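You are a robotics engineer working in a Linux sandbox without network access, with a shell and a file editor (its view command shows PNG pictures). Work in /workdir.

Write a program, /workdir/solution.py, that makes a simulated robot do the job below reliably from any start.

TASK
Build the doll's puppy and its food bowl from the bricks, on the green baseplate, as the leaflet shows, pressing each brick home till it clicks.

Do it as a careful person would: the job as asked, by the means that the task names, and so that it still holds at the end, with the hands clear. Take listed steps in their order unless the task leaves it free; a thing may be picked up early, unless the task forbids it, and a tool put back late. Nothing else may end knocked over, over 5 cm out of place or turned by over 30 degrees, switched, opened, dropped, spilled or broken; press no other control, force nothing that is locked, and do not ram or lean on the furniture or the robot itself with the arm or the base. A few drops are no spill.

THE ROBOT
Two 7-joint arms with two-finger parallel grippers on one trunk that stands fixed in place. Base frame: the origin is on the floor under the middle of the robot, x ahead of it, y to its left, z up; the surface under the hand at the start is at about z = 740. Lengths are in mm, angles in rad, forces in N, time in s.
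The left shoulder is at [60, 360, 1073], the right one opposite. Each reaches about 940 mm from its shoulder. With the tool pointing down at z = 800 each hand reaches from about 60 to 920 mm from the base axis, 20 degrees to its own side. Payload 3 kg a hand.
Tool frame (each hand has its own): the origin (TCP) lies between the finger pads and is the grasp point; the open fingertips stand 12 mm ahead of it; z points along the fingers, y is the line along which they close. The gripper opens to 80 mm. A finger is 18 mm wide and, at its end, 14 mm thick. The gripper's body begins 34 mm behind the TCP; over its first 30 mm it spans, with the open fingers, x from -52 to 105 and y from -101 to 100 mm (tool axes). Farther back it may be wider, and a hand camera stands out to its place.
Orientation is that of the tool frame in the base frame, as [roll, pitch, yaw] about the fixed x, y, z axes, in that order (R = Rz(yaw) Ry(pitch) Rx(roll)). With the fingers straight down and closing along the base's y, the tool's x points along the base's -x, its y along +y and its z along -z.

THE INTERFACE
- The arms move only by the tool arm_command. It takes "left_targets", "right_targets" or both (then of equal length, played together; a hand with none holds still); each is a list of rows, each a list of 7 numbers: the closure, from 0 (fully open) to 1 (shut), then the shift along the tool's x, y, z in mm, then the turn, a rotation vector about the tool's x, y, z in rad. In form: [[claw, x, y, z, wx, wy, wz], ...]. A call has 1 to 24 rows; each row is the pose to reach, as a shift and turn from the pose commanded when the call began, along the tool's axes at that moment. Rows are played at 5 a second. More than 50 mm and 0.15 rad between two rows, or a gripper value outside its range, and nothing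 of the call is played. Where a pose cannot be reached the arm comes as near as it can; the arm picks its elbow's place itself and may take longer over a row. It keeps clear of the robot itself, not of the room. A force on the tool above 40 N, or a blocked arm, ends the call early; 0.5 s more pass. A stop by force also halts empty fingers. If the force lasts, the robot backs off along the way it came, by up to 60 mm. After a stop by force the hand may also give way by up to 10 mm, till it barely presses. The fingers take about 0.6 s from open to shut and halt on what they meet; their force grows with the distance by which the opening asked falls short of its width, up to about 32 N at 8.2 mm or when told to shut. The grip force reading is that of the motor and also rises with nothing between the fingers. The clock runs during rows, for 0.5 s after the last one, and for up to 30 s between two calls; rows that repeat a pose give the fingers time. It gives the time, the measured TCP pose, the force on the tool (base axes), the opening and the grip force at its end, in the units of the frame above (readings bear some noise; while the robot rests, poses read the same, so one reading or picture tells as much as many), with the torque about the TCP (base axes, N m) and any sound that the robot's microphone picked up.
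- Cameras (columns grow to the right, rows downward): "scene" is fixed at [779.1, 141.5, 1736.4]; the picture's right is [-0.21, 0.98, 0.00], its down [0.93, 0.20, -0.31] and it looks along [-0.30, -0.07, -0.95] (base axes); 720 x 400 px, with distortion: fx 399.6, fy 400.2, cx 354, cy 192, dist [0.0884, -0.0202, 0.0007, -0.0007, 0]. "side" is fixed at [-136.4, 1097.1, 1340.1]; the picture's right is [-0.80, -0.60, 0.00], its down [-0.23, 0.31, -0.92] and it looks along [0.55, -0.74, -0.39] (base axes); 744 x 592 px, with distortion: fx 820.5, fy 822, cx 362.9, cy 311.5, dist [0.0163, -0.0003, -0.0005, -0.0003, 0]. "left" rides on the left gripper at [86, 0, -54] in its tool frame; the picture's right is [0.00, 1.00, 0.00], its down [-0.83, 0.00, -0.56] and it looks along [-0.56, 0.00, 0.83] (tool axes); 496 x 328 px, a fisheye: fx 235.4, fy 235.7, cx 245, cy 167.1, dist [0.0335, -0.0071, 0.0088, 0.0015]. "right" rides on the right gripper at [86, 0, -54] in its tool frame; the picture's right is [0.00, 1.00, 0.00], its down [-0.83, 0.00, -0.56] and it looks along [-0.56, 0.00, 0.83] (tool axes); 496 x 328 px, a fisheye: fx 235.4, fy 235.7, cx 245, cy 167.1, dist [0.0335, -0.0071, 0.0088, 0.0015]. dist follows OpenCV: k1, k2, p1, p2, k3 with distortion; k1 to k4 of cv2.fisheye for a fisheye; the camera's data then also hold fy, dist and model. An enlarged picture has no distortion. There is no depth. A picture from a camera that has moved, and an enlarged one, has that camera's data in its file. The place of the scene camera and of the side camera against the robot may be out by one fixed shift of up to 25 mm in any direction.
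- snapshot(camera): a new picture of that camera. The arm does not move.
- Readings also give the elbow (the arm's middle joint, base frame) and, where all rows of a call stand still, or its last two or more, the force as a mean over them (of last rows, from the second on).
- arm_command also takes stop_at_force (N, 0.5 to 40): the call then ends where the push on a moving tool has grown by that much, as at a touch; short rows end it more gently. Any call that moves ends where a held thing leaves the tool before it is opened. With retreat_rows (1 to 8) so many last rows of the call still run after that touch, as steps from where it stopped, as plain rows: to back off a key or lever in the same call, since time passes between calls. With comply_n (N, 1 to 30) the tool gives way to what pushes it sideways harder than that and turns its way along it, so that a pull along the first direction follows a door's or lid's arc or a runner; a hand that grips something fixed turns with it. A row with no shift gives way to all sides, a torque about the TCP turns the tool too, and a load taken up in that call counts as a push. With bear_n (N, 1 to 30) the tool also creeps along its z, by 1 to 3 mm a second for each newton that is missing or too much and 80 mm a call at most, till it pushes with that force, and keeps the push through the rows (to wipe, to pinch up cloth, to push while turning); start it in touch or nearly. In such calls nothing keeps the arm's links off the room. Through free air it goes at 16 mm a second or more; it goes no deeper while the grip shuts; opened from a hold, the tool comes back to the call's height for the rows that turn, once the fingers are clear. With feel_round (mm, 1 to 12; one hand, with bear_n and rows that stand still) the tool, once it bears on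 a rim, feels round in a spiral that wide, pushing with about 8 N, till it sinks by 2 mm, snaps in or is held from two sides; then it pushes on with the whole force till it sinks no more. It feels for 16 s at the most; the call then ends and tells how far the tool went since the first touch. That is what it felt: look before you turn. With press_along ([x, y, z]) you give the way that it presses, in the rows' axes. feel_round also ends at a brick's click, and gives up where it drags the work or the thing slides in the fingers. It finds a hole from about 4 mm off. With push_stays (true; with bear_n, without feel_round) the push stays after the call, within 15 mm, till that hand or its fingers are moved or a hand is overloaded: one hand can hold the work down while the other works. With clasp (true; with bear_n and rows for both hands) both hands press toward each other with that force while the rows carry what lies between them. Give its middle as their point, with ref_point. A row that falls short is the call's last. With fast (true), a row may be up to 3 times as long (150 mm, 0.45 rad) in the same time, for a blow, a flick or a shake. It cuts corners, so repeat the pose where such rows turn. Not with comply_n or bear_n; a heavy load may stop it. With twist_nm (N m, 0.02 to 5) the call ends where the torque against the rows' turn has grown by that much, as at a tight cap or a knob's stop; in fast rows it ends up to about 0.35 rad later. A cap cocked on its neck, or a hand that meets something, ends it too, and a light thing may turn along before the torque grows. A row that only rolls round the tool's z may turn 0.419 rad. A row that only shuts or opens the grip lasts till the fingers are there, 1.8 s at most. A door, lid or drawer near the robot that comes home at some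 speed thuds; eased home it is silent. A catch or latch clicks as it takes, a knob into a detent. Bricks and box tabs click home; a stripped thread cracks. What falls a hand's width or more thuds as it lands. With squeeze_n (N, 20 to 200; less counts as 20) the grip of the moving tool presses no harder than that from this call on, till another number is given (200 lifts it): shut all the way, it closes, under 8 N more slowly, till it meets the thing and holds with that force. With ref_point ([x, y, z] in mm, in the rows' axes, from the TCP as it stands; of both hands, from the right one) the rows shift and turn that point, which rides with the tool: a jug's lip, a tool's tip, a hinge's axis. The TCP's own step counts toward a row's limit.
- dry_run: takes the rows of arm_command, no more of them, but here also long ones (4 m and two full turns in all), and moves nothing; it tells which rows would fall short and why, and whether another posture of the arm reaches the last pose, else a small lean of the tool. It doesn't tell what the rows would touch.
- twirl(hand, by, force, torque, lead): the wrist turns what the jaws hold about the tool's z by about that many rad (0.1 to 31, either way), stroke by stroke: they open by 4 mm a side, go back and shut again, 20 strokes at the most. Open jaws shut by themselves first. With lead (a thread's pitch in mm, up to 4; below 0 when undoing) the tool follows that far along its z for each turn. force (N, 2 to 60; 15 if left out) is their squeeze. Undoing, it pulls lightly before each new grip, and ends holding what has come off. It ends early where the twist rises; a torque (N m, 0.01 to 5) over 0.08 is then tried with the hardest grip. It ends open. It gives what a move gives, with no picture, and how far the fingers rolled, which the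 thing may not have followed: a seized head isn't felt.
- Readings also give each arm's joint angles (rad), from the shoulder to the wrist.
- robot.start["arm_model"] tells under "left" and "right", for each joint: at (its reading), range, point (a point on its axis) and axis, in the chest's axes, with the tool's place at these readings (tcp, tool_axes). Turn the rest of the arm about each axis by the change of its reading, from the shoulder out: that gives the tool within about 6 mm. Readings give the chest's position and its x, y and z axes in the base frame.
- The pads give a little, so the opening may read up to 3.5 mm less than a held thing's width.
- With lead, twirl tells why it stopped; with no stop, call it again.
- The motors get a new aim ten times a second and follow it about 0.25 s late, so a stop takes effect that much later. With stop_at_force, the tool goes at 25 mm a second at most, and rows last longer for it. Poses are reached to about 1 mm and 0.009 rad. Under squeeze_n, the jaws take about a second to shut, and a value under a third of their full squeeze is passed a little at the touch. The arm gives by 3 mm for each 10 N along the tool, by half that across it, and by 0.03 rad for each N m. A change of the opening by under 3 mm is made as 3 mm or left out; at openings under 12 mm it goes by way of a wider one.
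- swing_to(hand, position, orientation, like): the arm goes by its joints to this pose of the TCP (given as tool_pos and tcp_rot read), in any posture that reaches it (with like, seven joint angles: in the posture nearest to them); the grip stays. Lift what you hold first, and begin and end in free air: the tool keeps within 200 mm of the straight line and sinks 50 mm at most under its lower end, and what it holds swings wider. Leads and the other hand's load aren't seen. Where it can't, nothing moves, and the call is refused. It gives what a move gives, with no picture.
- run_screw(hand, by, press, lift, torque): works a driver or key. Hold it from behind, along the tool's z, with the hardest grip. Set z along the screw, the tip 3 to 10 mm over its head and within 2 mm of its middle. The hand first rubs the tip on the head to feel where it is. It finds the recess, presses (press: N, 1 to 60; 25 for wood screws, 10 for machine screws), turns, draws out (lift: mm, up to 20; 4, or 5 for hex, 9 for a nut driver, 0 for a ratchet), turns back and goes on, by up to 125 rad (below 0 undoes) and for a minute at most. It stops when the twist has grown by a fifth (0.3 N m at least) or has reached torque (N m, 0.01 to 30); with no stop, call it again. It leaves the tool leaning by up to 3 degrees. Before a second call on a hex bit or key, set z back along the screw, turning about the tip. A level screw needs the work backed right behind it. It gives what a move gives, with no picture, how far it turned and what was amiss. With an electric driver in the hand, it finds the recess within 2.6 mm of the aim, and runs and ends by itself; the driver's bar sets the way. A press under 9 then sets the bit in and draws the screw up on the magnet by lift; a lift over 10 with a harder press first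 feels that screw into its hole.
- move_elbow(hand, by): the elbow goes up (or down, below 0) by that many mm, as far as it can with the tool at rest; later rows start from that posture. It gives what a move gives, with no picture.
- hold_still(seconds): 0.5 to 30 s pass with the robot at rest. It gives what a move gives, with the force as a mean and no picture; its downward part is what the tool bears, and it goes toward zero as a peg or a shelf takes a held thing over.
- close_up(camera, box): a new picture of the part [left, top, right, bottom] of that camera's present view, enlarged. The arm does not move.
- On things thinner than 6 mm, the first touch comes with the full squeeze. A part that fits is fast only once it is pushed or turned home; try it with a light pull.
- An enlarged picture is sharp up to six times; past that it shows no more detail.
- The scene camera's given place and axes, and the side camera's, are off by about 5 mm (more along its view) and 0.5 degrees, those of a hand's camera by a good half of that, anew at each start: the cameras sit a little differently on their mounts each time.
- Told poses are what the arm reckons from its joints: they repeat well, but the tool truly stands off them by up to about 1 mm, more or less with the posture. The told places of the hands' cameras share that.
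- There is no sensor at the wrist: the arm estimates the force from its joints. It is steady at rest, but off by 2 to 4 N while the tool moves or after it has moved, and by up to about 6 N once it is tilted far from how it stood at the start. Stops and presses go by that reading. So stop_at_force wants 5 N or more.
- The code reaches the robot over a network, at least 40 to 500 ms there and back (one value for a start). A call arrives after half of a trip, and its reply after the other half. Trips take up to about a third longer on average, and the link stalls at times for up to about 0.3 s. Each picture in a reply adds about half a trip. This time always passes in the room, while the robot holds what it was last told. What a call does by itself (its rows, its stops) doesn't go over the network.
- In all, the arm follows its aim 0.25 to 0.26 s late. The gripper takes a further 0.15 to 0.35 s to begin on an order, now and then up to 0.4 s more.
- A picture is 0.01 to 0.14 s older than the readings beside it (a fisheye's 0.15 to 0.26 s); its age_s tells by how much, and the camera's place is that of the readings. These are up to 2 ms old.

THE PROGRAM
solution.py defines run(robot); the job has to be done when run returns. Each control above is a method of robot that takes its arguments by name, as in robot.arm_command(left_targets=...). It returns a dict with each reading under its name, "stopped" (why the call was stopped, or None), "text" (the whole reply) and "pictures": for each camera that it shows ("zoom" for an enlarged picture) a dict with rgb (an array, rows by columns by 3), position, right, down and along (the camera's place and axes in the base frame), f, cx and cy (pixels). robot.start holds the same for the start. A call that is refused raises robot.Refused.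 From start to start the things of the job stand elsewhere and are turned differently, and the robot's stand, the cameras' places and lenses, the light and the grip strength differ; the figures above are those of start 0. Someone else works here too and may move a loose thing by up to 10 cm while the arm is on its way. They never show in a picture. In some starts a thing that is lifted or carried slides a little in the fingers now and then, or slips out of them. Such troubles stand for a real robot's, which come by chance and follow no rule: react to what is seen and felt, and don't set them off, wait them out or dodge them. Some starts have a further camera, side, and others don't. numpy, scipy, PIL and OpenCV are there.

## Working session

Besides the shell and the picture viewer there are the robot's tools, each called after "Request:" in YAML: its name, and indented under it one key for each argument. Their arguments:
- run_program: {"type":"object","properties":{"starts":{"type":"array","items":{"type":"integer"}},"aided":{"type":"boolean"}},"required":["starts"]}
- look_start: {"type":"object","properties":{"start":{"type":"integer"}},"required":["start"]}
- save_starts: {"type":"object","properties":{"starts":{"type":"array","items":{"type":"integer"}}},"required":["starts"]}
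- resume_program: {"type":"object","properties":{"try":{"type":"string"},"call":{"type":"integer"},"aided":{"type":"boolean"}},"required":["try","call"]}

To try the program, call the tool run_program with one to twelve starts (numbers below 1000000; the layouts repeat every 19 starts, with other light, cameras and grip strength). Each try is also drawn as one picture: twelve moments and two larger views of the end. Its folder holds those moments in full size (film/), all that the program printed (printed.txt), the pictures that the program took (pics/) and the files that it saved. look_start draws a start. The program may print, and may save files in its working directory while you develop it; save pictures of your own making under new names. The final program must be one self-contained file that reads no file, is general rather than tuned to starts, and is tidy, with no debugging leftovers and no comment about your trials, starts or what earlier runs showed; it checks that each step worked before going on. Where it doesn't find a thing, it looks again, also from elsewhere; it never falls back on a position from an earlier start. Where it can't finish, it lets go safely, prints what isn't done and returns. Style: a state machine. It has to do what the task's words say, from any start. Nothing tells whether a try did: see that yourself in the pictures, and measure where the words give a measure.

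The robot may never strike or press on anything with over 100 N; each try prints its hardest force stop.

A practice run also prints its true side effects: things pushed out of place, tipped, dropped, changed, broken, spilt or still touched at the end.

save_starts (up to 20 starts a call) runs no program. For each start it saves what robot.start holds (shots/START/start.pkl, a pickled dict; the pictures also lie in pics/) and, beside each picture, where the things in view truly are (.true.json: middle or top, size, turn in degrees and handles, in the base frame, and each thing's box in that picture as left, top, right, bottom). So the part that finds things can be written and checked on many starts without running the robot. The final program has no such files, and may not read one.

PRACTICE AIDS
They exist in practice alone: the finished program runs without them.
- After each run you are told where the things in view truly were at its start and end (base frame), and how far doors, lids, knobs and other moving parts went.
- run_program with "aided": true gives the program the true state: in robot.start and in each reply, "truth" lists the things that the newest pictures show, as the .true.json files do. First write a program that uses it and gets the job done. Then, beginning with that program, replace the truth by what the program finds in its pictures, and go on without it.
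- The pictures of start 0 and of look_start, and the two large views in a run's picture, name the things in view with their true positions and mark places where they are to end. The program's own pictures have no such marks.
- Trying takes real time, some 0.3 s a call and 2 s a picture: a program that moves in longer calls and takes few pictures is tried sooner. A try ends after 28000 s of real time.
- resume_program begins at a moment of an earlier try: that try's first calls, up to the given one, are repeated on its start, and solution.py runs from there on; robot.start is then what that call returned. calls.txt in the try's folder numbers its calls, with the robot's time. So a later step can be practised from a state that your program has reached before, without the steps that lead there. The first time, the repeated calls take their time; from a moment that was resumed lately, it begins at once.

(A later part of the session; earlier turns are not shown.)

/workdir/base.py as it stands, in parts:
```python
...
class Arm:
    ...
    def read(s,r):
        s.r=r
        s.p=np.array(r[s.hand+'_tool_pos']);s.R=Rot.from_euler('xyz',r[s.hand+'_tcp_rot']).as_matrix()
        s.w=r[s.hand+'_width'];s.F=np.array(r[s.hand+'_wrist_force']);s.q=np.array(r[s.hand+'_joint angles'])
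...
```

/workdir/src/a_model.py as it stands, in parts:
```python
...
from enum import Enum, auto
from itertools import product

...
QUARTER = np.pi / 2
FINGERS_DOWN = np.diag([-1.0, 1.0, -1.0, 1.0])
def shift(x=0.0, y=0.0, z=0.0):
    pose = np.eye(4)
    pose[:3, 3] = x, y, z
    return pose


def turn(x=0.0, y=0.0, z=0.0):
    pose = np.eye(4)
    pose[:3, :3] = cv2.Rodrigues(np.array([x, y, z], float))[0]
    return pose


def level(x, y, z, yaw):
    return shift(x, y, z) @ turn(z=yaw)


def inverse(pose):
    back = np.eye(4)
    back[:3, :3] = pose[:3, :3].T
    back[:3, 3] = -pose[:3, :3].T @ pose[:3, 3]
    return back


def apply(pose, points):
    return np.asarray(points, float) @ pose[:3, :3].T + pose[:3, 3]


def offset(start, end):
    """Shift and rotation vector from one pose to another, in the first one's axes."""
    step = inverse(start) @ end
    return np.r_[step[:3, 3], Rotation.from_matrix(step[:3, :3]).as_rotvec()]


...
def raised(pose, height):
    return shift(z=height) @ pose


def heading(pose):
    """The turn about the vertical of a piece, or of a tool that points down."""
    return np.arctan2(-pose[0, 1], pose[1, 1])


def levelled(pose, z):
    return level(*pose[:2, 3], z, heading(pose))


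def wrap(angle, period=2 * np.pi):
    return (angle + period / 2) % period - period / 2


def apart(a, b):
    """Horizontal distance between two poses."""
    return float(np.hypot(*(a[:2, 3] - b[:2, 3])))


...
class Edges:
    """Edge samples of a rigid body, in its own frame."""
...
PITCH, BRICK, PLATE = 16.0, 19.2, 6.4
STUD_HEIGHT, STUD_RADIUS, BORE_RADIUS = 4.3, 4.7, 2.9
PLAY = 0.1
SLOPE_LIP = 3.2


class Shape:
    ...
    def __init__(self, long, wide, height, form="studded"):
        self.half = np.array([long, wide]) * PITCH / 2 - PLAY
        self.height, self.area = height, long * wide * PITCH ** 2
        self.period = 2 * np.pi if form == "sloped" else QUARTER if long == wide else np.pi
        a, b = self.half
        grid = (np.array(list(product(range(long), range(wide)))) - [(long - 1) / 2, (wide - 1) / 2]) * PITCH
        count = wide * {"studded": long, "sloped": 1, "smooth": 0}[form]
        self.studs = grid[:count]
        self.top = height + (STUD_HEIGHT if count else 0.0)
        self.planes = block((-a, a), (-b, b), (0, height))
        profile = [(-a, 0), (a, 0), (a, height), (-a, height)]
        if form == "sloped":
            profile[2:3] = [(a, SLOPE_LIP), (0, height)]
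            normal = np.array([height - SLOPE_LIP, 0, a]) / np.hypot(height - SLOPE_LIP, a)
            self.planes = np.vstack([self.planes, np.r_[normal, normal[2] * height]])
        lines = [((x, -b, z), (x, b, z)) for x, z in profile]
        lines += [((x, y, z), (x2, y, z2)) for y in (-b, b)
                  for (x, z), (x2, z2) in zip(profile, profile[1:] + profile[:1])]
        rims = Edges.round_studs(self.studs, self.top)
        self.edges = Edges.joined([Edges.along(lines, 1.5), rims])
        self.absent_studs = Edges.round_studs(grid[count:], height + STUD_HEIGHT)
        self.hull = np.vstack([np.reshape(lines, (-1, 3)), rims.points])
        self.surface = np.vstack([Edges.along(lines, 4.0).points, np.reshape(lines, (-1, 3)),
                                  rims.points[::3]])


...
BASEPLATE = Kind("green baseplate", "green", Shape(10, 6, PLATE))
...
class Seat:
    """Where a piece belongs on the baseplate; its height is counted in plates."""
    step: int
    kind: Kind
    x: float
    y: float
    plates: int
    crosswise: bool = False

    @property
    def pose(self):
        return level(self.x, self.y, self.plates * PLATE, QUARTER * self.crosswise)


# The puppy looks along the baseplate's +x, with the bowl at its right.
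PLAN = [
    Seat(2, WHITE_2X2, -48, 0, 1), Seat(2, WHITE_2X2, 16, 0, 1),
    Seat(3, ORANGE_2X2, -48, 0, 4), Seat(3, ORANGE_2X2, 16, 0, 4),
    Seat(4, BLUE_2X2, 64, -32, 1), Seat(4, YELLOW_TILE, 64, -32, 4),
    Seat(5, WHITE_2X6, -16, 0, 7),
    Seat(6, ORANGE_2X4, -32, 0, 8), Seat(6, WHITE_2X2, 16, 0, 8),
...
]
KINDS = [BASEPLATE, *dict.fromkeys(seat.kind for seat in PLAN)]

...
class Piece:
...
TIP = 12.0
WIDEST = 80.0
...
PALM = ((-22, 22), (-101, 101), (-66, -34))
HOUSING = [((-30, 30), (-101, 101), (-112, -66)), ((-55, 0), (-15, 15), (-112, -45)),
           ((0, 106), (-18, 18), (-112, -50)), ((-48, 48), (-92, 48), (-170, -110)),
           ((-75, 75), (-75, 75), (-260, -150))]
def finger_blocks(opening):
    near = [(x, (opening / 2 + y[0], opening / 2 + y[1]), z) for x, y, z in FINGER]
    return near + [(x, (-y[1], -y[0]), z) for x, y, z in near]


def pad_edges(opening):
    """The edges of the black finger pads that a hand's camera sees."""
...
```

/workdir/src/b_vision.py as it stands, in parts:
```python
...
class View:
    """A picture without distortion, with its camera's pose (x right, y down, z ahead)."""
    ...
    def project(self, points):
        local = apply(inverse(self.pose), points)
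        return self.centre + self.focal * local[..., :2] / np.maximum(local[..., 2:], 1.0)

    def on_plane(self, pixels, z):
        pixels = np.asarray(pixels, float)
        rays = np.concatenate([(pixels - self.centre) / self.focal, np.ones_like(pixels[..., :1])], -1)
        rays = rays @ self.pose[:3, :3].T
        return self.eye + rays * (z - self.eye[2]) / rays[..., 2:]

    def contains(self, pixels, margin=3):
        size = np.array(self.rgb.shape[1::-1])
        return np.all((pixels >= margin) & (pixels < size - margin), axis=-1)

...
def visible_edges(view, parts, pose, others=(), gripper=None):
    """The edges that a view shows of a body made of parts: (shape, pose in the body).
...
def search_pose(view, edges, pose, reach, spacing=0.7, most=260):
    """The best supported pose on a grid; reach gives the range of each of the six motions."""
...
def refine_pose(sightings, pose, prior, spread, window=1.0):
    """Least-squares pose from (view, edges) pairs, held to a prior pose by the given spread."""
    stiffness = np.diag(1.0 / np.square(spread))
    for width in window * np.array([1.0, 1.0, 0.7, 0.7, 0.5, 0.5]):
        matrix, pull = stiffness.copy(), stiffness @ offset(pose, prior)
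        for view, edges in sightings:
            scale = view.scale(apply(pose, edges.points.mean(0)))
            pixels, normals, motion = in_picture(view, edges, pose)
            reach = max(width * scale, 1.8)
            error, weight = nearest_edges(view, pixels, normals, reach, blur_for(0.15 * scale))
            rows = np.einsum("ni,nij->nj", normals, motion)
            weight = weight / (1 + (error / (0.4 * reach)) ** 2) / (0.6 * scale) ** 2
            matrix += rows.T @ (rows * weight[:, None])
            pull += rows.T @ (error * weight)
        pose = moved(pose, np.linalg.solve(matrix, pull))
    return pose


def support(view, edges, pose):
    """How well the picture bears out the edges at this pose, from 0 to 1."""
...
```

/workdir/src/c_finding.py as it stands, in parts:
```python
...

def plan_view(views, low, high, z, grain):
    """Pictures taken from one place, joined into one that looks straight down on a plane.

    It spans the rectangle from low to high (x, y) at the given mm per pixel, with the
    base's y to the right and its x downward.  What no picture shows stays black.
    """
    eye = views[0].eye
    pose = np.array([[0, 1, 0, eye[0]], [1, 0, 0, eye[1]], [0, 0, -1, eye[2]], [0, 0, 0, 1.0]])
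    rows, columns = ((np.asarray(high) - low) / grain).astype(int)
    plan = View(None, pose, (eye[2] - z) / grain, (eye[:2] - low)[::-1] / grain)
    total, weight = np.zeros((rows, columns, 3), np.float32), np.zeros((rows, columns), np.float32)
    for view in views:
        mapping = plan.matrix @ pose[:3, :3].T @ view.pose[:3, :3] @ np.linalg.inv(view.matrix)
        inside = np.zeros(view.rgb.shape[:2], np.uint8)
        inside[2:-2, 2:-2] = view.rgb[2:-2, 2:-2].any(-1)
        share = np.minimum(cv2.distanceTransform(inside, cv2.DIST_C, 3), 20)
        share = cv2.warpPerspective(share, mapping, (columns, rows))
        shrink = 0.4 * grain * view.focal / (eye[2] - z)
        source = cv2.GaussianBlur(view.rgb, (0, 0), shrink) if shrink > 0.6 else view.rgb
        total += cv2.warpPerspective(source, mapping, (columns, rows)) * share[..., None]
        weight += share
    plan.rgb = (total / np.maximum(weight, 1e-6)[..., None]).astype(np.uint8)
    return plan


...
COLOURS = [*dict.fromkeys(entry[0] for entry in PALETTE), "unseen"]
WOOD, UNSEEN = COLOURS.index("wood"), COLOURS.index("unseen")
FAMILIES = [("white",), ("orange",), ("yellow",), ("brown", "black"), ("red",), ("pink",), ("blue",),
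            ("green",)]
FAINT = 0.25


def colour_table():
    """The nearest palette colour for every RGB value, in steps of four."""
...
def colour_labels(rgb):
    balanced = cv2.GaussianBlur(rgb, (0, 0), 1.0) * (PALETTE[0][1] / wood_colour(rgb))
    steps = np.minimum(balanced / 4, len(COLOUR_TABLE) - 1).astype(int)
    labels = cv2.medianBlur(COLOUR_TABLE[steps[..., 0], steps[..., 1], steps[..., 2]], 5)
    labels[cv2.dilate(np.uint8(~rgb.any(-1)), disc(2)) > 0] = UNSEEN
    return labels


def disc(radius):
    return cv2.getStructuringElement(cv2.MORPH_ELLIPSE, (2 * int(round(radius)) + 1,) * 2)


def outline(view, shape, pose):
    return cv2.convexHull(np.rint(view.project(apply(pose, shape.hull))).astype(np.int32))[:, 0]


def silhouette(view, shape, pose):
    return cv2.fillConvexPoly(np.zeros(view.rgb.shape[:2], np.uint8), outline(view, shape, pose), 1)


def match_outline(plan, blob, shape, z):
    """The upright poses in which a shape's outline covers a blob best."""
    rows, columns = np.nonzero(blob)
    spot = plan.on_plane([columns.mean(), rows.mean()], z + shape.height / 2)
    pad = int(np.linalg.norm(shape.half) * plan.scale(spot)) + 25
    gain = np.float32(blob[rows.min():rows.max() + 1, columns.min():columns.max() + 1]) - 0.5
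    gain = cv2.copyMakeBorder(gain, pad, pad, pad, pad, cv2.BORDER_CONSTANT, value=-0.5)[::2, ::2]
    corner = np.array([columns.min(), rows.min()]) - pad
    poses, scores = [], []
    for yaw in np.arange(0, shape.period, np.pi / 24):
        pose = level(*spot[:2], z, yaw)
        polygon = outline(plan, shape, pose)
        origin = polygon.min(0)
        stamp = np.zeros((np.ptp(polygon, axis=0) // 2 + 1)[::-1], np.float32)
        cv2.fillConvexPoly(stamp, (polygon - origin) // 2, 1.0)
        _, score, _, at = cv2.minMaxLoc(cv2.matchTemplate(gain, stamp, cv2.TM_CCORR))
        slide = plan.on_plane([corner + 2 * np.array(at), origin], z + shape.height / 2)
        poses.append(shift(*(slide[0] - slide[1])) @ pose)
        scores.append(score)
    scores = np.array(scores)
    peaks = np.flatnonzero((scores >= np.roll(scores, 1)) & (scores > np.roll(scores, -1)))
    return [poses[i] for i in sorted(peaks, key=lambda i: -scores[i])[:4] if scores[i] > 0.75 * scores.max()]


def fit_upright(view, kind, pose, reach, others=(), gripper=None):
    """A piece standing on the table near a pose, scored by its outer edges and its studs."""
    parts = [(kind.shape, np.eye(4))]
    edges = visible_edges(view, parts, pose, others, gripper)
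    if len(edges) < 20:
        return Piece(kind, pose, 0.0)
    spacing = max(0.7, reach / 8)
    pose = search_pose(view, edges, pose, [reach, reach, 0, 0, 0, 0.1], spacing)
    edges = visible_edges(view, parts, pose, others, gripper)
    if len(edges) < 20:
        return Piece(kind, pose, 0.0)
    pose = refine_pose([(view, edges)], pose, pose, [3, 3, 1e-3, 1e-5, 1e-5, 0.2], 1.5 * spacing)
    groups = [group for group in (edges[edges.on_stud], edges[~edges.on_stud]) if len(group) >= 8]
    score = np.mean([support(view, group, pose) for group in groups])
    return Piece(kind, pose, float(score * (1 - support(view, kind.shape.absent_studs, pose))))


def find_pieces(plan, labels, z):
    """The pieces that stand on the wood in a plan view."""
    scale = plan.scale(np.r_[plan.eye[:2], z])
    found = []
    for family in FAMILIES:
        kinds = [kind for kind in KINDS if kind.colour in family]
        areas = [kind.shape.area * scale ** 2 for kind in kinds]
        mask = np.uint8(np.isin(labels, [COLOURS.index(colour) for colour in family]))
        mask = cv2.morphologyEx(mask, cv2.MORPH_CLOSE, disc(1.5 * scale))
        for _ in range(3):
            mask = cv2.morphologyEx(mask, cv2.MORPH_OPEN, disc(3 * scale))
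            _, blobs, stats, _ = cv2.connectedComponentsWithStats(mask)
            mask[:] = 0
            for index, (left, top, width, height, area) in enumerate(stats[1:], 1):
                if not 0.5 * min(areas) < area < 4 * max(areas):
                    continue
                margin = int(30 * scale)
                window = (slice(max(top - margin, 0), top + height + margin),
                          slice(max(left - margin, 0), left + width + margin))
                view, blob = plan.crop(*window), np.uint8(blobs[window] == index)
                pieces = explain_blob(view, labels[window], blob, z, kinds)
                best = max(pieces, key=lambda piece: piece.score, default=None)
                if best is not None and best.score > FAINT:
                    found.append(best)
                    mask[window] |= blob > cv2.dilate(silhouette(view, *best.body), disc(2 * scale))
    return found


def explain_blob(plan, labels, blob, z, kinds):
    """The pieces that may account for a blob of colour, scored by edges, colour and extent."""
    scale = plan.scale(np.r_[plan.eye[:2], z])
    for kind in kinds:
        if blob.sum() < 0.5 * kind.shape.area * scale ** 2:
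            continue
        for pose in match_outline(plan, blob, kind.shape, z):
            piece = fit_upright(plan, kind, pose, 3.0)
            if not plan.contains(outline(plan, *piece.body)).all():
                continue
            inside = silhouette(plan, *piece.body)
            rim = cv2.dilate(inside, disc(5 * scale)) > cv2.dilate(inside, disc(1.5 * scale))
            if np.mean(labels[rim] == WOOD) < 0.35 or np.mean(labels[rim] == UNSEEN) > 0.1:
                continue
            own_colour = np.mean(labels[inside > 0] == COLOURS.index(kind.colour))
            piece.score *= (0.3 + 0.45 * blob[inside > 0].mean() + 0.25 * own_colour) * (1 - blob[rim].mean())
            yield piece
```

```bash
cd /workdir; python3 - <<'E'
s=open('src/a_model.py').read()
s=s.replace("""        self.surface = np.vstack([Edges.along(lines, 4.0).points, np.reshape(lines, (-1, 3)),
                                  rims.points[::3]])
""","""        self.surface = np.vstack([Edges.along(lines, 4.0).points, np.reshape(lines, (-1, 3)),
                                  rims.points[::3], [(0, 0, height)]])
""")
s=s.replace("""PLAY = 0.1
SLOPE_LIP = 3.2
""","""PLAY, SLOPE_LIP = 0.1, 3.2
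TABLE = 740.0
""")
s=s.replace("""    @property
    def body(self):
        return self.kind.shape, self.pose
""","""    @property
    def body(self):
        return self.kind.shape, self.pose

    def like_poses(self):
        \"\"\"All poses in which the piece looks the same.\"\"\"
        return [self.pose @ turn(z=angle) for angle in np.arange(0, 6, self.kind.shape.period)]

    def pose_like(self, other):
        return min(self.like_poses(), key=lambda pose: abs(wrap(heading(pose) - heading(other))))
""")
open('src/a_model.py','w').write(s)
s=open('src/c_finding.py').read()
s=s.replace("def plan_view(views, low, high, z, grain):","def plan_view(views, low, high, grain=0.5):").replace("straight down on a plane","straight down on the table")
s=s.replace("(eye[2] - z)","(eye[2] - TABLE)").replace("blob, shape, z)","blob, shape)").replace("z + shape.height / 2","TABLE + shape.height / 2").replace("level(*spot[:2], z, yaw)","level(*spot[:2], TABLE, yaw)")
s=s.replace("def find_pieces(plan, labels, z):","def find_pieces(plan, labels):").replace("plan.scale(np.r_[plan.eye[:2], z])","plan.scale([0, 0, TABLE])").replace("blob, z, kinds","blob, kinds").replace("kind.shape, z):","kind.shape):")
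s+='''def columns_over(points, height):
    """Points that fill the space from the table up to a height over the given places."""
    return np.vstack([points + [0, 0, up] for up in np.linspace(0, height, int(height / 10) + 1)])


def find_leaflets(plan, labels, behind):
    """Points on the large white boards that stand on the table beyond a given x and lean back."""
    scale = plan.scale([0, 0, TABLE])
    white = cv2.morphologyEx(np.uint8(labels == COLOURS.index("white")), cv2.MORPH_OPEN, disc(1.5 * scale))
    _, blobs, stats, _ = cv2.connectedComponentsWithStats(white)
    points, covered = [np.empty((0, 3))], np.zeros_like(white)
    for index in 1 + np.flatnonzero(stats[1:, cv2.CC_STAT_AREA] > 5000 * scale ** 2):
        hull = cv2.convexHull(cv2.findNonZero(np.uint8(blobs == index)))
        cv2.fillConvexPoly(covered, hull, 1)
        corners = plan.on_plane(cv2.approxPolyDP(hull, 3 * scale, True)[:, 0], TABLE)
        for a, b in zip(corners, np.roll(corners, 1, axis=0)):
            back = np.array([b[1] - a[1], a[0] - b[0], 0]) / np.linalg.norm(b - a)
            back *= np.sign(back @ (corners.mean(0) - a))
            front = np.rint(plan.project(np.linspace(a, b, 9) - 6 * back)).astype(int)
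            on_wood = plan.contains(front).sum() > 4 and np.mean(
                [labels[row, column] == WOOD for column, row in front[plan.contains(front)]]) > 0.5
            if back[0] > 0.8 and np.linalg.norm(b - a) > 40 and max(a[0], b[0]) > behind and on_wood:
                foot = np.linspace(a, b, int(np.linalg.norm(b - a) / 10) + 2)
                rise = back * np.sin(LEAFLET_LEAN) + [0, 0, np.cos(LEAFLET_LEAN)]
                points += [foot + rise * length for length in np.arange(0, LEAFLET_HEIGHT, 10.0)]
    return np.vstack(points), covered


def find_clutter(plan, labels, explained):
    """Points that bound whatever else stands on the table; brightly coloured things count as tall."""
    scale = plan.scale([0, 0, TABLE])
    free = cv2.dilate(explained, disc(9 * scale)) == 0
    stride = int(7 * scale)
    points = []
    for names, height, width in ((("brown", "black"), LOW_CLUTTER, 1.5),
                                 (("yellow", "pink", "red", "orange", "green", "blue"), TALL_CLUTTER, 4)):
        mask = np.uint8(np.isin(labels, [COLOURS.index(name) for name in names]) & free)
        mask = cv2.morphologyEx(mask, cv2.MORPH_OPEN, disc(width * scale))
        _, blobs, stats, _ = cv2.connectedComponentsWithStats(mask)
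        mask &= stats[blobs, cv2.CC_STAT_AREA] > 100 * scale ** 2
        rims = cv2.findContours(mask, cv2.RETR_EXTERNAL, cv2.CHAIN_APPROX_NONE)[0]
        pixels = np.vstack([np.empty((0, 2))] + [rim[::stride, 0] for rim in rims])
        points.append(columns_over(plan.on_plane(pixels, TABLE), height))
    return np.vstack(points)


'''
s=s.replace("FAINT = 0.25\n","FAINT = 0.25\nLEAFLET_HEIGHT, LEAFLET_LEAN = 310.0, np.radians(28)\nLOW_CLUTTER, TALL_CLUTTER = 30.0, 70.0\n")
open('src/c_finding.py','w').write(s)
E
cat > src/d_arm.py <<'E'
# ---------------------------------------------------------------- the arms

WRIST_BEHIND, WRIST_ASIDE, ARM_LENGTH = 207.0, 88.0, 719.0
ROLL_MIDDLE, ROLL_SPAN = 0.785, 2.865
ROWS_PER_CALL, ROW_SHIFT, ROW_TURN = 22, 42.0, 0.13


class Trouble(Exception):
    """A step did not work out."""


def camera_pose(picture):
    left, _, right = np.linalg.svd(np.stack([picture["right"], picture["down"], picture["along"]], 1))
    pose = shift(*picture["position"])
    pose[:3, :3] = left @ right
    return pose


class Hand:
    """One arm with its gripper and its camera."""

    def __init__(self, robot, side):
        self.robot, self.side = robot, side
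        self.sign = 1 if side == "left" else -1
        self.shoulder = np.array([60.0, 360.0 * self.sign, 1073.0])
        self.rest = shift(380, 500 * self.sign, 1060) @ FINGERS_DOWN
        self.opening = WIDEST
        self.note(robot.start)
        self.lens = robot.start["pictures"][side]
        self.mount = inverse(self.pose) @ camera_pose(self.lens)

    def note(self, reply):
        self.pose = shift(*reply[self.side + "_tool_pos"])
        self.pose[:3, :3] = Rotation.from_euler("xyz", reply[self.side + "_tcp_rot"]).as_matrix()
        self.width = reply[self.side + "_width"]

    def azimuth(self, point):
        return np.arctan2(point[1] - self.shoulder[1], point[0] - self.shoulder[0])

    def roll(self, pose):
        """How far the last joint stands from the middle of its range in a pose."""
        x, y, _ = apply(inverse(pose), self.shoulder)
        return wrap(np.arctan2(y, x) + self.sign * ROLL_MIDDLE)

    def slack(self, pose):
        """How far a pose lies inside the arm's reach, in mm."""
        x, y, z = apply(inverse(pose), self.shoulder)
        stretch = np.hypot(np.hypot(x, y) - WRIST_ASIDE, z + WRIST_BEHIND)
        return min(ARM_LENGTH - stretch, stretch - 220, 200 * (ROLL_SPAN - 0.15 - abs(self.roll(pose))))

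    def line(self, start, end, stride=ROW_SHIFT):
        """Poses on a straight line, turning the way that keeps the last joint in its range."""
        a, b = start[:3, 3], end[:3, 3]
        swing = self.azimuth(b) - self.azimuth(a)
        spin = self.roll(end) - self.roll(start)
        spin += wrap(heading(end) - heading(start) - swing - spin)
        tilt = offset(turn(z=swing + spin) @ start, end)[3:]
        count = np.linalg.norm(b - a) / stride
        count = int(max(count, (abs(spin) + 1.5 * abs(swing) + np.linalg.norm(tilt)) / ROW_TURN)) + 1
        poses = []
        for part in np.arange(1, count + 1) / count:
            point = a + part * (b - a)
            pose = turn(z=self.azimuth(point) - self.azimuth(a) + part * spin) @ start @ turn(*(part * tilt))
            pose[:3, 3] = point
            poses.append(pose)
        return poses

    def route(self, *stops, stride=ROW_SHIFT):
        """Poses through the given stops, with a short rest at each."""
        poses = []
        for start, end in zip((self.pose, *stops), stops):
            poses += self.line(start, end, stride) + [end]
        return poses

    def rows(self, start, poses):
        return [[1 - self.opening / WIDEST, *map(float, offset(start, pose))] for pose in poses]

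    def command(self, rows, **options):
        reply = self.robot.arm_command(**{self.side + "_targets": rows}, **options)
        self.note(reply)
        return reply

    def move(self, *stops, stride=ROW_SHIFT, **options):
        """Goes through the stops and makes sure of having got to the last one."""
        poses = [self.pose] + self.route(*stops, stride=stride)
        for first in range(0, len(poses) - 1, ROWS_PER_CALL):
            rows = self.rows(poses[first], poses[first + 1:first + 1 + ROWS_PER_CALL])
            stopped = self.command(rows, **options)["stopped"]
            if stopped:
                raise Trouble(f"the {self.side} hand was stopped ({stopped})")
        if np.linalg.norm(offset(self.pose, stops[-1]) * [1, 1, 1, 100, 100, 100]) > 8:
            raise Trouble(f"the {self.side} hand fell short")

    def can_reach(self, *stops):
        poses = self.route(*stops)
        picked = [poses[int(i)] for i in np.unique(np.linspace(len(poses) - 1, 0, 12).round())]
        reply = self.robot.dry_run(**{self.side + "_targets": self.rows(self.pose, picked)})
        return "would fall short" not in reply["text"]

    def set_opening(self, opening):
        self.opening = float(np.clip(opening, 0, WIDEST))
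        self.command(self.rows(self.pose, [self.pose]))

    def press(self, force, seconds):
        """Bears straight down with a force; tells whether a click was heard."""
        rows = self.rows(self.pose, [self.pose] * int(5 * seconds))
        reply = self.command(rows, bear_n=force, press_along=[float(v) for v in -self.pose[2, :3]])
        return any("heard" in line and "click" in line for line in reply["text"].splitlines())

    @property
    def gripper(self):
        return self.pose, self.width

    def fisheye_pixels(self, points):
        x, y, z = apply(inverse(self.pose @ self.mount), points).T
        aside = np.hypot(x, y) + 1e-9
        angle = np.arctan2(aside, z)
        bent = angle * (1 + sum(k * angle ** (2 * n) for n, k in enumerate(self.lens["dist"], 1)))
        return np.c_[self.lens["cx"] + self.lens["f"] * bent * x / aside,
                     self.lens["cy"] + self.lens["fy"] * bent * y / aside]

    def photograph(self, points, margin=0.0):
        """An enlarged picture that shows the points and a margin (mm) round them."""
        pixels = self.fisheye_pixels(points)
        distance = np.linalg.norm(np.mean(points, axis=0) - (self.pose @ self.mount)[:3, 3])
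        border = margin * self.lens["f"] / distance
        size = np.array(self.lens["rgb"].shape[1::-1])
        low = np.clip(pixels.min(0) - border, 0, size - 30)
        high = np.clip(pixels.max(0) + border, low + 30, size)
        picture = self.robot.close_up(camera=self.side, box=[*map(float, low), *map(float, high)])
        picture = picture["pictures"]["zoom"]
        return View(picture["rgb"], self.pose @ self.mount, picture["f"], (picture["cx"], picture["cy"]))

    def photograph_table(self, low, high):
        """A plan view of a rectangle of the table, from as many pictures as it takes to be sharp."""
        cuts = [np.linspace(a, b, int(np.ceil((b - a) / 270)) + 1) for a, b in zip(low, high)]
        views = []
        for xs, ys in product(*(list(zip(cut, cut[1:])) for cut in cuts)):
            tile = list(product(np.linspace(*xs, 3), np.linspace(*ys, 3), [TABLE]))
            views.append(self.photograph(np.array(tile), 6.0))
        return plan_view(views, low, high)

    def calibrate(self):
        """Corrects the camera's place on the hand by how it sees the finger pads."""
        sightings = []
        for opening in (WIDEST, WIDEST / 2):
            self.set_opening(opening)
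            edges = pad_edges(self.width)
            sightings.append((self.photograph(apply(self.pose, edges.points), 14.0), edges))
        seen = search_pose(*sightings[-1], self.pose, [10, 10, 10, 0, 0, 0], 1.0)
        for window in (1.5, 0.6):
            seen = refine_pose(sightings, seen, self.pose, [5, 5, 5, 0.006, 0.006, 0.006], window)
        if min(support(view, edges, seen) for view, edges in sightings) < 0.45:
            return False
        self.mount = inverse(seen) @ self.pose @ self.mount
        return True


E
cat > src/e_planning.py <<'E'
# ---------------------------------------------------------------- what is where, and how to take it

LOOK_BACK = 38.0
RELEASE = 7.0
LEAST_ROOM = 1.2


def clearance(tool, opening, points, load=None):
    """The room left round the gripper (and a load: shape, pose in the tool) as it comes in along its z."""
    housing = np.array([PALM] + HOUSING, float) + [-4, 4]
    blocks = [finger_blocks(opening), housing]
    if load is not None:
        hull = apply(load[1], load[0].hull)
        blocks.append([np.c_[hull.min(0), hull.max(0)]])
    blocks = np.concatenate(blocks)
    lowest = tool[2, 3] + (blocks * tool[2, :3, None]).min(2).sum(1).min()
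    if lowest < TABLE + LEAST_ROOM / 2:
        return lowest - TABLE - LEAST_ROOM
    local = apply(inverse(tool), points)
    local = local[(np.abs(local[:, :2]) < 140).all(1) & (local[:, 2] < blocks[:, 2, 1].max() + 30)]
    beside = np.maximum(blocks[:, None, :2, 0] - local[:, :2], local[:, :2] - blocks[:, None, :2, 1])
    gaps = np.maximum(beside.max(2), local[:, 2] - blocks[:, 2, 1:])
    return float(gaps.min(initial=30.0))


def drawn_back(tool, distance=LOOK_BACK):
    return tool @ shift(z=-distance)


@dataclass(eq=False)
class Grip:
    """The tool's pose in a piece's frame, the width between the fingers, and how awkward that is."""
    hold: np.ndarray
    width: float
    cost: float


def grips_on(shape, offsets, leans):
    """Grips from every side, shifted along the fingers' width and leaning about the closing line."""
    tip_height = 6.5 if shape.height > PLATE else 1.7
    for quarter, along, lean in product(range(4), offsets, np.radians(leans)):
        length, width = 2 * np.roll(shape.half, quarter)
        if width < WIDEST - 12 and abs(along) <= length / 2 - 4:
            hold = (turn(z=quarter * QUARTER) @ shift(along, 0, tip_height) @ FINGERS_DOWN
                    @ turn(y=lean) @ shift(9.4 * np.sign(lean), 0, -TIP))
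            yield Grip(hold, width, abs(along) + 200 * abs(lean) + abs(width - 32) / 4)


@dataclass(eq=False)
class Job:
    """One hand takes one piece, from the given one of its like poses, to a seat or to a spot on the table."""
    hand: Hand
    piece: Piece
    source: np.ndarray
    grip: Grip
    opening: float
    cost: float
    seat: Seat = None
    spot: np.ndarray = None


class Table:
    """What is known of the things on the table."""

    def __init__(self, hands):
        self.hands = hands
        self.base = None
        self.built, self.loose = [], []
        self.leaflets = self.clutter = np.empty((0, 3))
        self.known_top = np.empty((0, 2), np.float32)

    @property
    def open_seats(self):
        return [seat for seat in PLAN if seat not in self.built]

    def parts(self, seats=None):
        """The baseplate and the pieces on it as shapes with poses in the baseplate's frame."""
        seats = self.built if seats is None else seats
        return [(BASEPLATE.shape, np.eye(4))] + [(seat.kind.shape, seat.pose) for seat in seats]

    def bodies(self, seats=None):
        return [] if self.base is None else [(shape, self.base @ at) for shape, at in self.parts(seats)]

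    def obstacles(self, without=None, seats=None):
        bodies = self.bodies(seats) + [piece.body for piece in self.loose if piece is not without]
        return np.vstack([self.leaflets, self.clutter] + [apply(at, shape.surface) for shape, at in bodies])

    def missing(self):
        """The kinds of which fewer pieces are known than the open seats call for."""
        wanted = Counter(seat.kind for seat in self.open_seats)
        return list(wanted - Counter(piece.kind for piece in self.loose)) + [BASEPLATE] * (self.base is None)

    def seat_grips(self, seat, hand, seats=None):
        """The grips with which a hand can set a piece on its seat, and what each costs there."""
        points = self.obstacles(seats=seats)
        points = points[np.linalg.norm(points[:, :2] - self.base[:2, 3], axis=1) < 260]
        options = []
        for grip in grips_on(seat.kind.shape, (0, -3.5, 3.5), (0, -10, 10, -20, 20)):
            tool = self.base @ seat.pose @ grip.hold
            slack = min(hand.slack(tool), hand.slack(raised(tool, 45)))
            cost = grip.cost + max(0, 40 - slack)
            if slack < 8 or (options and cost > min(cost for _, cost in options) + 40):
                continue
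            if clearance(tool, grip.width + RELEASE, points) >= LEAST_ROOM:
                options.append((grip, cost))
        return options

    def picks(self, hand, piece, grips, points):
        """The ways in which a hand can take a piece with the given (grip, cost) pairs."""
        points = points[np.linalg.norm(points[:, :2] - piece.pose[:2, 3], axis=1) < 320]
        for source, (grip, cost) in product(piece.like_poses(), grips):
            tool = source @ grip.hold
            slack = min(hand.slack(tool), hand.slack(drawn_back(tool)))
            if slack < 4:
                continue
            for spare in (15, 11, 8):
                room = clearance(tool, grip.width + spare, points)
                if room >= spare / 4:
                    cost += max(0, 40 - slack) + 3 * (15 - spare) + 3 * max(0, 10 - room)
                    cost += np.linalg.norm(tool[:3, 3] - hand.shoulder) / 20 + 2 * abs(hand.roll(tool))
                    yield Job(hand, piece, source, grip, grip.width + spare, cost)
                    break

    def free_picks(self, piece, seats=None):
        """Any way at all of taking a piece; a leaning tool is tried only where an upright one fails."""
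        points = self.obstacles(piece, seats)
        for leans in ((0,), (-12, 12, -24, 24), (30, 35, 39, 42, 45)):
            grips = [(grip, grip.cost) for grip in grips_on(piece.kind.shape, (0, -11, 11, -27, 27), leans)]
            jobs = [job for hand in self.hands for job in self.picks(hand, piece, grips, points)]
            yield from sorted(jobs, key=lambda job: job.cost)

    def direct_jobs(self, seat):
        jobs = []
        for hand in self.hands:
            grips = self.seat_grips(seat, hand)
            for piece in self.loose:
                if piece.kind is seat.kind:
                    jobs += self.picks(hand, piece, grips, self.obstacles(piece))
        for job in jobs:
            job.seat = seat
            job.cost += apart(job.source, self.base) / 30
        return sorted(jobs, key=lambda job: job.cost)

    def spots(self, piece):
        """Free places on the known part of the table top, the handiest first."""
        top = cv2.convexHull(self.known_top)
        grid = np.array(list(product(*(np.arange(a, b, 20.0) for a, b in zip(top.min(0)[0], top.max(0)[0])))))
        grid = grid[[cv2.pointPolygonTest(top, tuple(point), False) > 0 for point in grid]]
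        points = self.obstacles(piece)
        room = cKDTree(points[:, :2]).query(grid)[0] - np.linalg.norm(piece.kind.shape.half)
        cost = np.linalg.norm(grid - [480, 0], axis=1) - 4 * np.minimum(room, 40)
        return [grid[i] for i in np.argsort(cost) if room[i] > 8]

    def relay(self, piece):
        """A job that sets a piece down where it can be taken to its seat from."""
        seat = next((seat for seat in self.open_seats if seat.kind is piece.kind), None)
        later = self.built + [other for other in self.open_seats if seat and PLAN.index(other) < PLAN.index(seat)]
        grips = {hand: self.seat_grips(seat, hand, later) if seat else [] for hand in self.hands}
        now, then = self.obstacles(piece), self.obstacles(piece, later)
        spots = self.spots(piece)[:80]
        for job in islice(self.free_picks(piece), 8):
            for (x, y), yaw in product(spots, np.arange(8) * np.pi / 4):
                spot = level(x, y, TABLE, yaw)
                tool = spot @ job.grip.hold
                if job.hand.slack(tool) < 30 or clearance(tool, job.opening, now) < 8:
                    continue
                onward = (onward for hand in self.hands
                          for onward in self.picks(hand, Piece(piece.kind, spot), grips[hand], then))
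                best = min((cost for options in grips.values() for _, cost in options), default=0)
                if seat is None or any(onward.cost < best + 70 for onward in onward):
                    job.spot = spot
                    return job
        return None

    def endangered(self, job):
        """A piece that can be taken now, but no longer once this job's piece is seated."""
        for piece in self.loose:
            if piece is not job.piece and apart(piece.pose, self.base) < 260:
                if not any(self.free_picks(piece, self.built + [job.seat])) and any(self.free_picks(piece)):
                    return piece
        return None

    def next_job(self):
        """The next piece to seat, or else a move that makes that possible."""
        seat = self.open_seats[0]
        jobs = self.direct_jobs(seat)
        if jobs:
            threatened = self.endangered(jobs[0])
            return (threatened and self.relay(threatened)) or jobs[0]
        wanted = [piece for piece in self.loose if piece.kind is seat.kind]
        neighbours = [piece for piece in self.loose if piece.kind is not seat.kind
                      and any(apart(piece.pose, other.pose) < 90 for other in wanted)]
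        return next(filter(None, map(self.relay, wanted + neighbours)), None)

    def way(self, hand, target, load=None):
        """The stops of the lowest way to a pose that passes everything with room to spare."""
        points = self.obstacles()
        start, opening = hand.pose, max(hand.width, hand.opening)
        for detour, rise in product((0, 120, 240), np.arange(0, 300, 25.0)):
            height = max(target[2, 3], TABLE + 62) + rise
            ends = [raised(start, max(0, height - start[2, 3])), raised(target, height - target[2, 3])]
            if detour:
                middle = hand.line(*ends)[len(hand.line(*ends)) // 2]
                ends.insert(1, shift(x=-detour) @ middle)
            poses = [pose for a, b in zip(ends, ends[1:]) for pose in hand.line(a, b, 25.0)]
            if all(hand.slack(pose) > 0 and clearance(pose, opening, points, load) > 12 for pose in poses):
                return [stop for stop, last in zip(ends + [target], [start] + ends) if not np.allclose(stop, last)] or [target]
        raise Trouble(f"there is no clear way for the {hand.side} hand")


E
sed -i 's/from itertools import product/from itertools import islice, product/' src/a_model.py
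```

```text
(no output)
```

```bash
cd /workdir; python3 - <<'E'
s=open('src/c_finding.py').read()
i=s.index('def fit_upright');j=s.index('def find_pieces')
s=s[:i]+'''def fit_standing(view, parts, pose, reach, others=(), gripper=None):
    """The pose and the score of a body that stands on the table near a given pose."""
    spacing = max(0.7, reach / 8)
    edges = visible_edges(view, parts, pose, others, gripper)
    if len(edges) < 20:
        return pose, 0.0
    pose = search_pose(view, edges, pose, [reach, reach, 0, 0, 0, 0.1], spacing)
    edges = visible_edges(view, parts, pose, others, gripper)
    pose = refine_pose([(view, edges)], pose, pose, [3, 3, 0.5, 1e-5, 1e-5, 0.2], 1.5 * spacing)
    return pose, balanced_support(view, edges, pose)


def fit_piece(view, kind, pose, reach, others=(), gripper=None):
    pose, score = fit_standing(view, [(kind.shape, np.eye(4))], pose, reach, others, gripper)
    return Piece(kind, levelled(pose, TABLE), score * (1 - support(view, kind.shape.absent_studs, pose)))


def find_baseplate(plan, labels, parts):
    """The pose and the score of the baseplate, with what is built on it, in a plan view."""
    scale = plan.scale([0, 0, TABLE])
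    green = cv2.morphologyEx(np.uint8(labels == COLOURS.index("green")), cv2.MORPH_OPEN, disc(3 * scale))
    bridged = cv2.dilate(green, np.ones((int(45 * scale),) * 2, np.uint8))
    count, blobs = cv2.connectedComponents(bridged)
    fits = [(None, 0.0)]
    for blob in ((blobs == index) & green for index in range(1, count)):
        if 0.35 < blob.sum() / (BASEPLATE.shape.area * scale ** 2) < 1.5:
            filled = cv2.fillConvexPoly(np.zeros_like(green), cv2.convexHull(cv2.findNonZero(blob)), 1)
            for pose, flip in product(match_outline(plan, filled, BASEPLATE.shape), (0, np.pi)):
                if plan.contains(outline(plan, BASEPLATE.shape, pose), -4 * scale).all():
                    fits.append(fit_standing(plan, parts, pose @ turn(z=flip), 6.0))
    return max(fits, key=lambda fit: fit[1])


'''+s[j:]
s=s.replace("piece = fit_upright(plan","piece = fit_piece(plan")
s=s.replace('''FAMILIES = [("white",), ("orange",), ("yellow",), ("brown", "black"), ("red",), ("pink",), ("blue",),
            ("green",)]''','''FAMILIES = [("white",), ("orange",), ("yellow",), ("brown", "black"), ("red",), ("pink",), ("blue",)]''')
open('src/c_finding.py','w').write(s)
s=open('src/a_model.py').read()
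s=s.replace("KINDS = [BASEPLATE, *dict.fromkeys(seat.kind for seat in PLAN)]","KINDS = list(dict.fromkeys(seat.kind for seat in PLAN))")
open('src/a_model.py','w').write(s)
s=open('src/b_vision.py').read()
s=s.replace('''        for view, edges in sightings:
''','''        for view, edges in (sighting for sighting in sightings if len(sighting[1])):
''')
s+='''def balanced_support(view, edges, pose):
    """Support in which studs and outer edges count alike, as studs also match one row off."""
    groups = [group for group in (edges[edges.on_stud], edges[~edges.on_stud]) if len(group) >= 8]
    return float(np.prod([support(view, group, pose) for group in groups]) ** (1 / len(groups))) if groups else 0.0


'''
open('src/b_vision.py','w').write(s)
s=open('src/e_planning.py').read()
i=s.index('    def relay(self');j=s.index('    def endangered')
s=s[:i]+'''    def set_downs(self, job):
        """Poses on the table in which a job's hand can leave its piece."""
        points = self.obstacles(job.piece)
        for (x, y), yaw in product(self.spots(job.piece)[:80], np.arange(8) * np.pi / 4):
            spot = level(x, y, TABLE, yaw)
            tool = spot @ job.grip.hold
            if job.hand.slack(tool) > 30 and clearance(tool, job.opening, points) > 8:
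                yield spot

    def relay(self, piece):
        """A job that sets a piece down where it can be taken to its seat from."""
        seat = next((seat for seat in self.open_seats if seat.kind is piece.kind), None)
        if seat is None:
            return None
        later = self.built + self.open_seats[:self.open_seats.index(seat)]
        grips = {hand: self.seat_grips(seat, hand, later) for hand in self.hands}
        fair = 70 + min((cost for options in grips.values() for _, cost in options), default=0)
        points = self.obstacles(piece, later)
        for job in islice(self.free_picks(piece), 8):
            for spot in self.set_downs(job):
                if any(onward.cost < fair for hand in self.hands
                       for onward in self.picks(hand, Piece(piece.kind, spot), grips[hand], points)):
                    job.spot = spot
                    return job
        return None

'''+s[j:]
open('src/e_planning.py','w').write(s)
E
cat > src/f_builder.py <<'E'
# ---------------------------------------------------------------- the state machine

SURVEY_HEIGHT = TABLE + 320
SURVEY_SHIFTS = [(0, 0), (50, -110), (-30, 110)]
CLEARLY = 0.42
HOVER = 8.5
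PRESS_FORCES = (16, 23, 30)
MOST_TROUBLES = 40


class State(Enum):
    CALIBRATE = auto()
    SURVEY = auto()
    CHOOSE = auto()
    FETCH = auto()
    SET_DOWN = auto()
    APPROACH = auto()
    ALIGN = auto()
    PRESS = auto()
    VERIFY = auto()
    RECOVER = auto()
    FINISH = auto()
    DONE = auto()


class Builder:
    """Each state is a method of the same name that does one step and returns the next state."""

    def __init__(self, robot):
        self.robot = robot
        self.hands = [Hand(robot, "left"), Hand(robot, "right")]
        self.table = Table(self.hands)
        self.job = None
        self.held = None
        self.target = None
        self.surveys = self.troubles = self.attempts = 0

    def run(self):
        state = State.CALIBRATE
        while state is not State.DONE:
            try:
                state = getattr(self, state.name.lower())()
            except (Trouble, self.robot.Refused) as trouble:
                print(f"{state.name.lower()}: {trouble}")
                self.troubles += 1
                state = State.DONE if state is State.FINISH else (
                    State.FINISH if self.troubles > MOST_TROUBLES else State.RECOVER)

    # ------------------------------------------------------------ moving and looking

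    @property
    def load(self):
        return None if self.held is None else (self.job.piece.kind.shape, self.held)

    def park(self, hand):
        if np.linalg.norm(offset(hand.pose, hand.rest)[:3]) > 20:
            hand.move(*self.table.way(hand, hand.rest))

    def travel(self, hand, target):
        for other in self.hands:
            if other is not hand:
                self.park(other)
        hand.move(*self.table.way(hand, target, self.load))

    def scan(self, hand, station, low, high):
        """Looks down on a rectangle of the table from above a station (x, y)."""
        self.travel(hand, shift(*station, SURVEY_HEIGHT) @ FINGERS_DOWN)
        plan = hand.photograph_table(np.array(low, float), np.array(high, float))
        return plan, colour_labels(plan.rgb)

    def take_stock(self, scans):
        """Brings the baseplate's place and the list of loose pieces up to date."""
        table = self.table
        pose, score = max((find_baseplate(*scan, table.parts()) for scan in scans), key=lambda fit: fit[1])
        if score > FAINT:
            plate = Piece(BASEPLATE, levelled(pose, TABLE))
            table.base = plate.pose if table.built or table.base is None else plate.pose_like(table.base)
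        found = []
        for plan, labels in scans:
            covered = np.zeros_like(labels)
            for body in table.bodies():
                covered |= silhouette(plan, *body)
            found += find_pieces(plan, np.where(covered, UNSEEN, labels))
            table.loose = [piece for piece in table.loose
                           if not plan.contains(outline(plan, *piece.body), 20).all()
                           or covered[silhouette(plan, *piece.body) > 0].any()]
        for piece in found + table.loose:
            found = [other for other in found if other is not piece]
        return found

    # ------------------------------------------------------------ the states
E
echo
```

```text
(no output)
```

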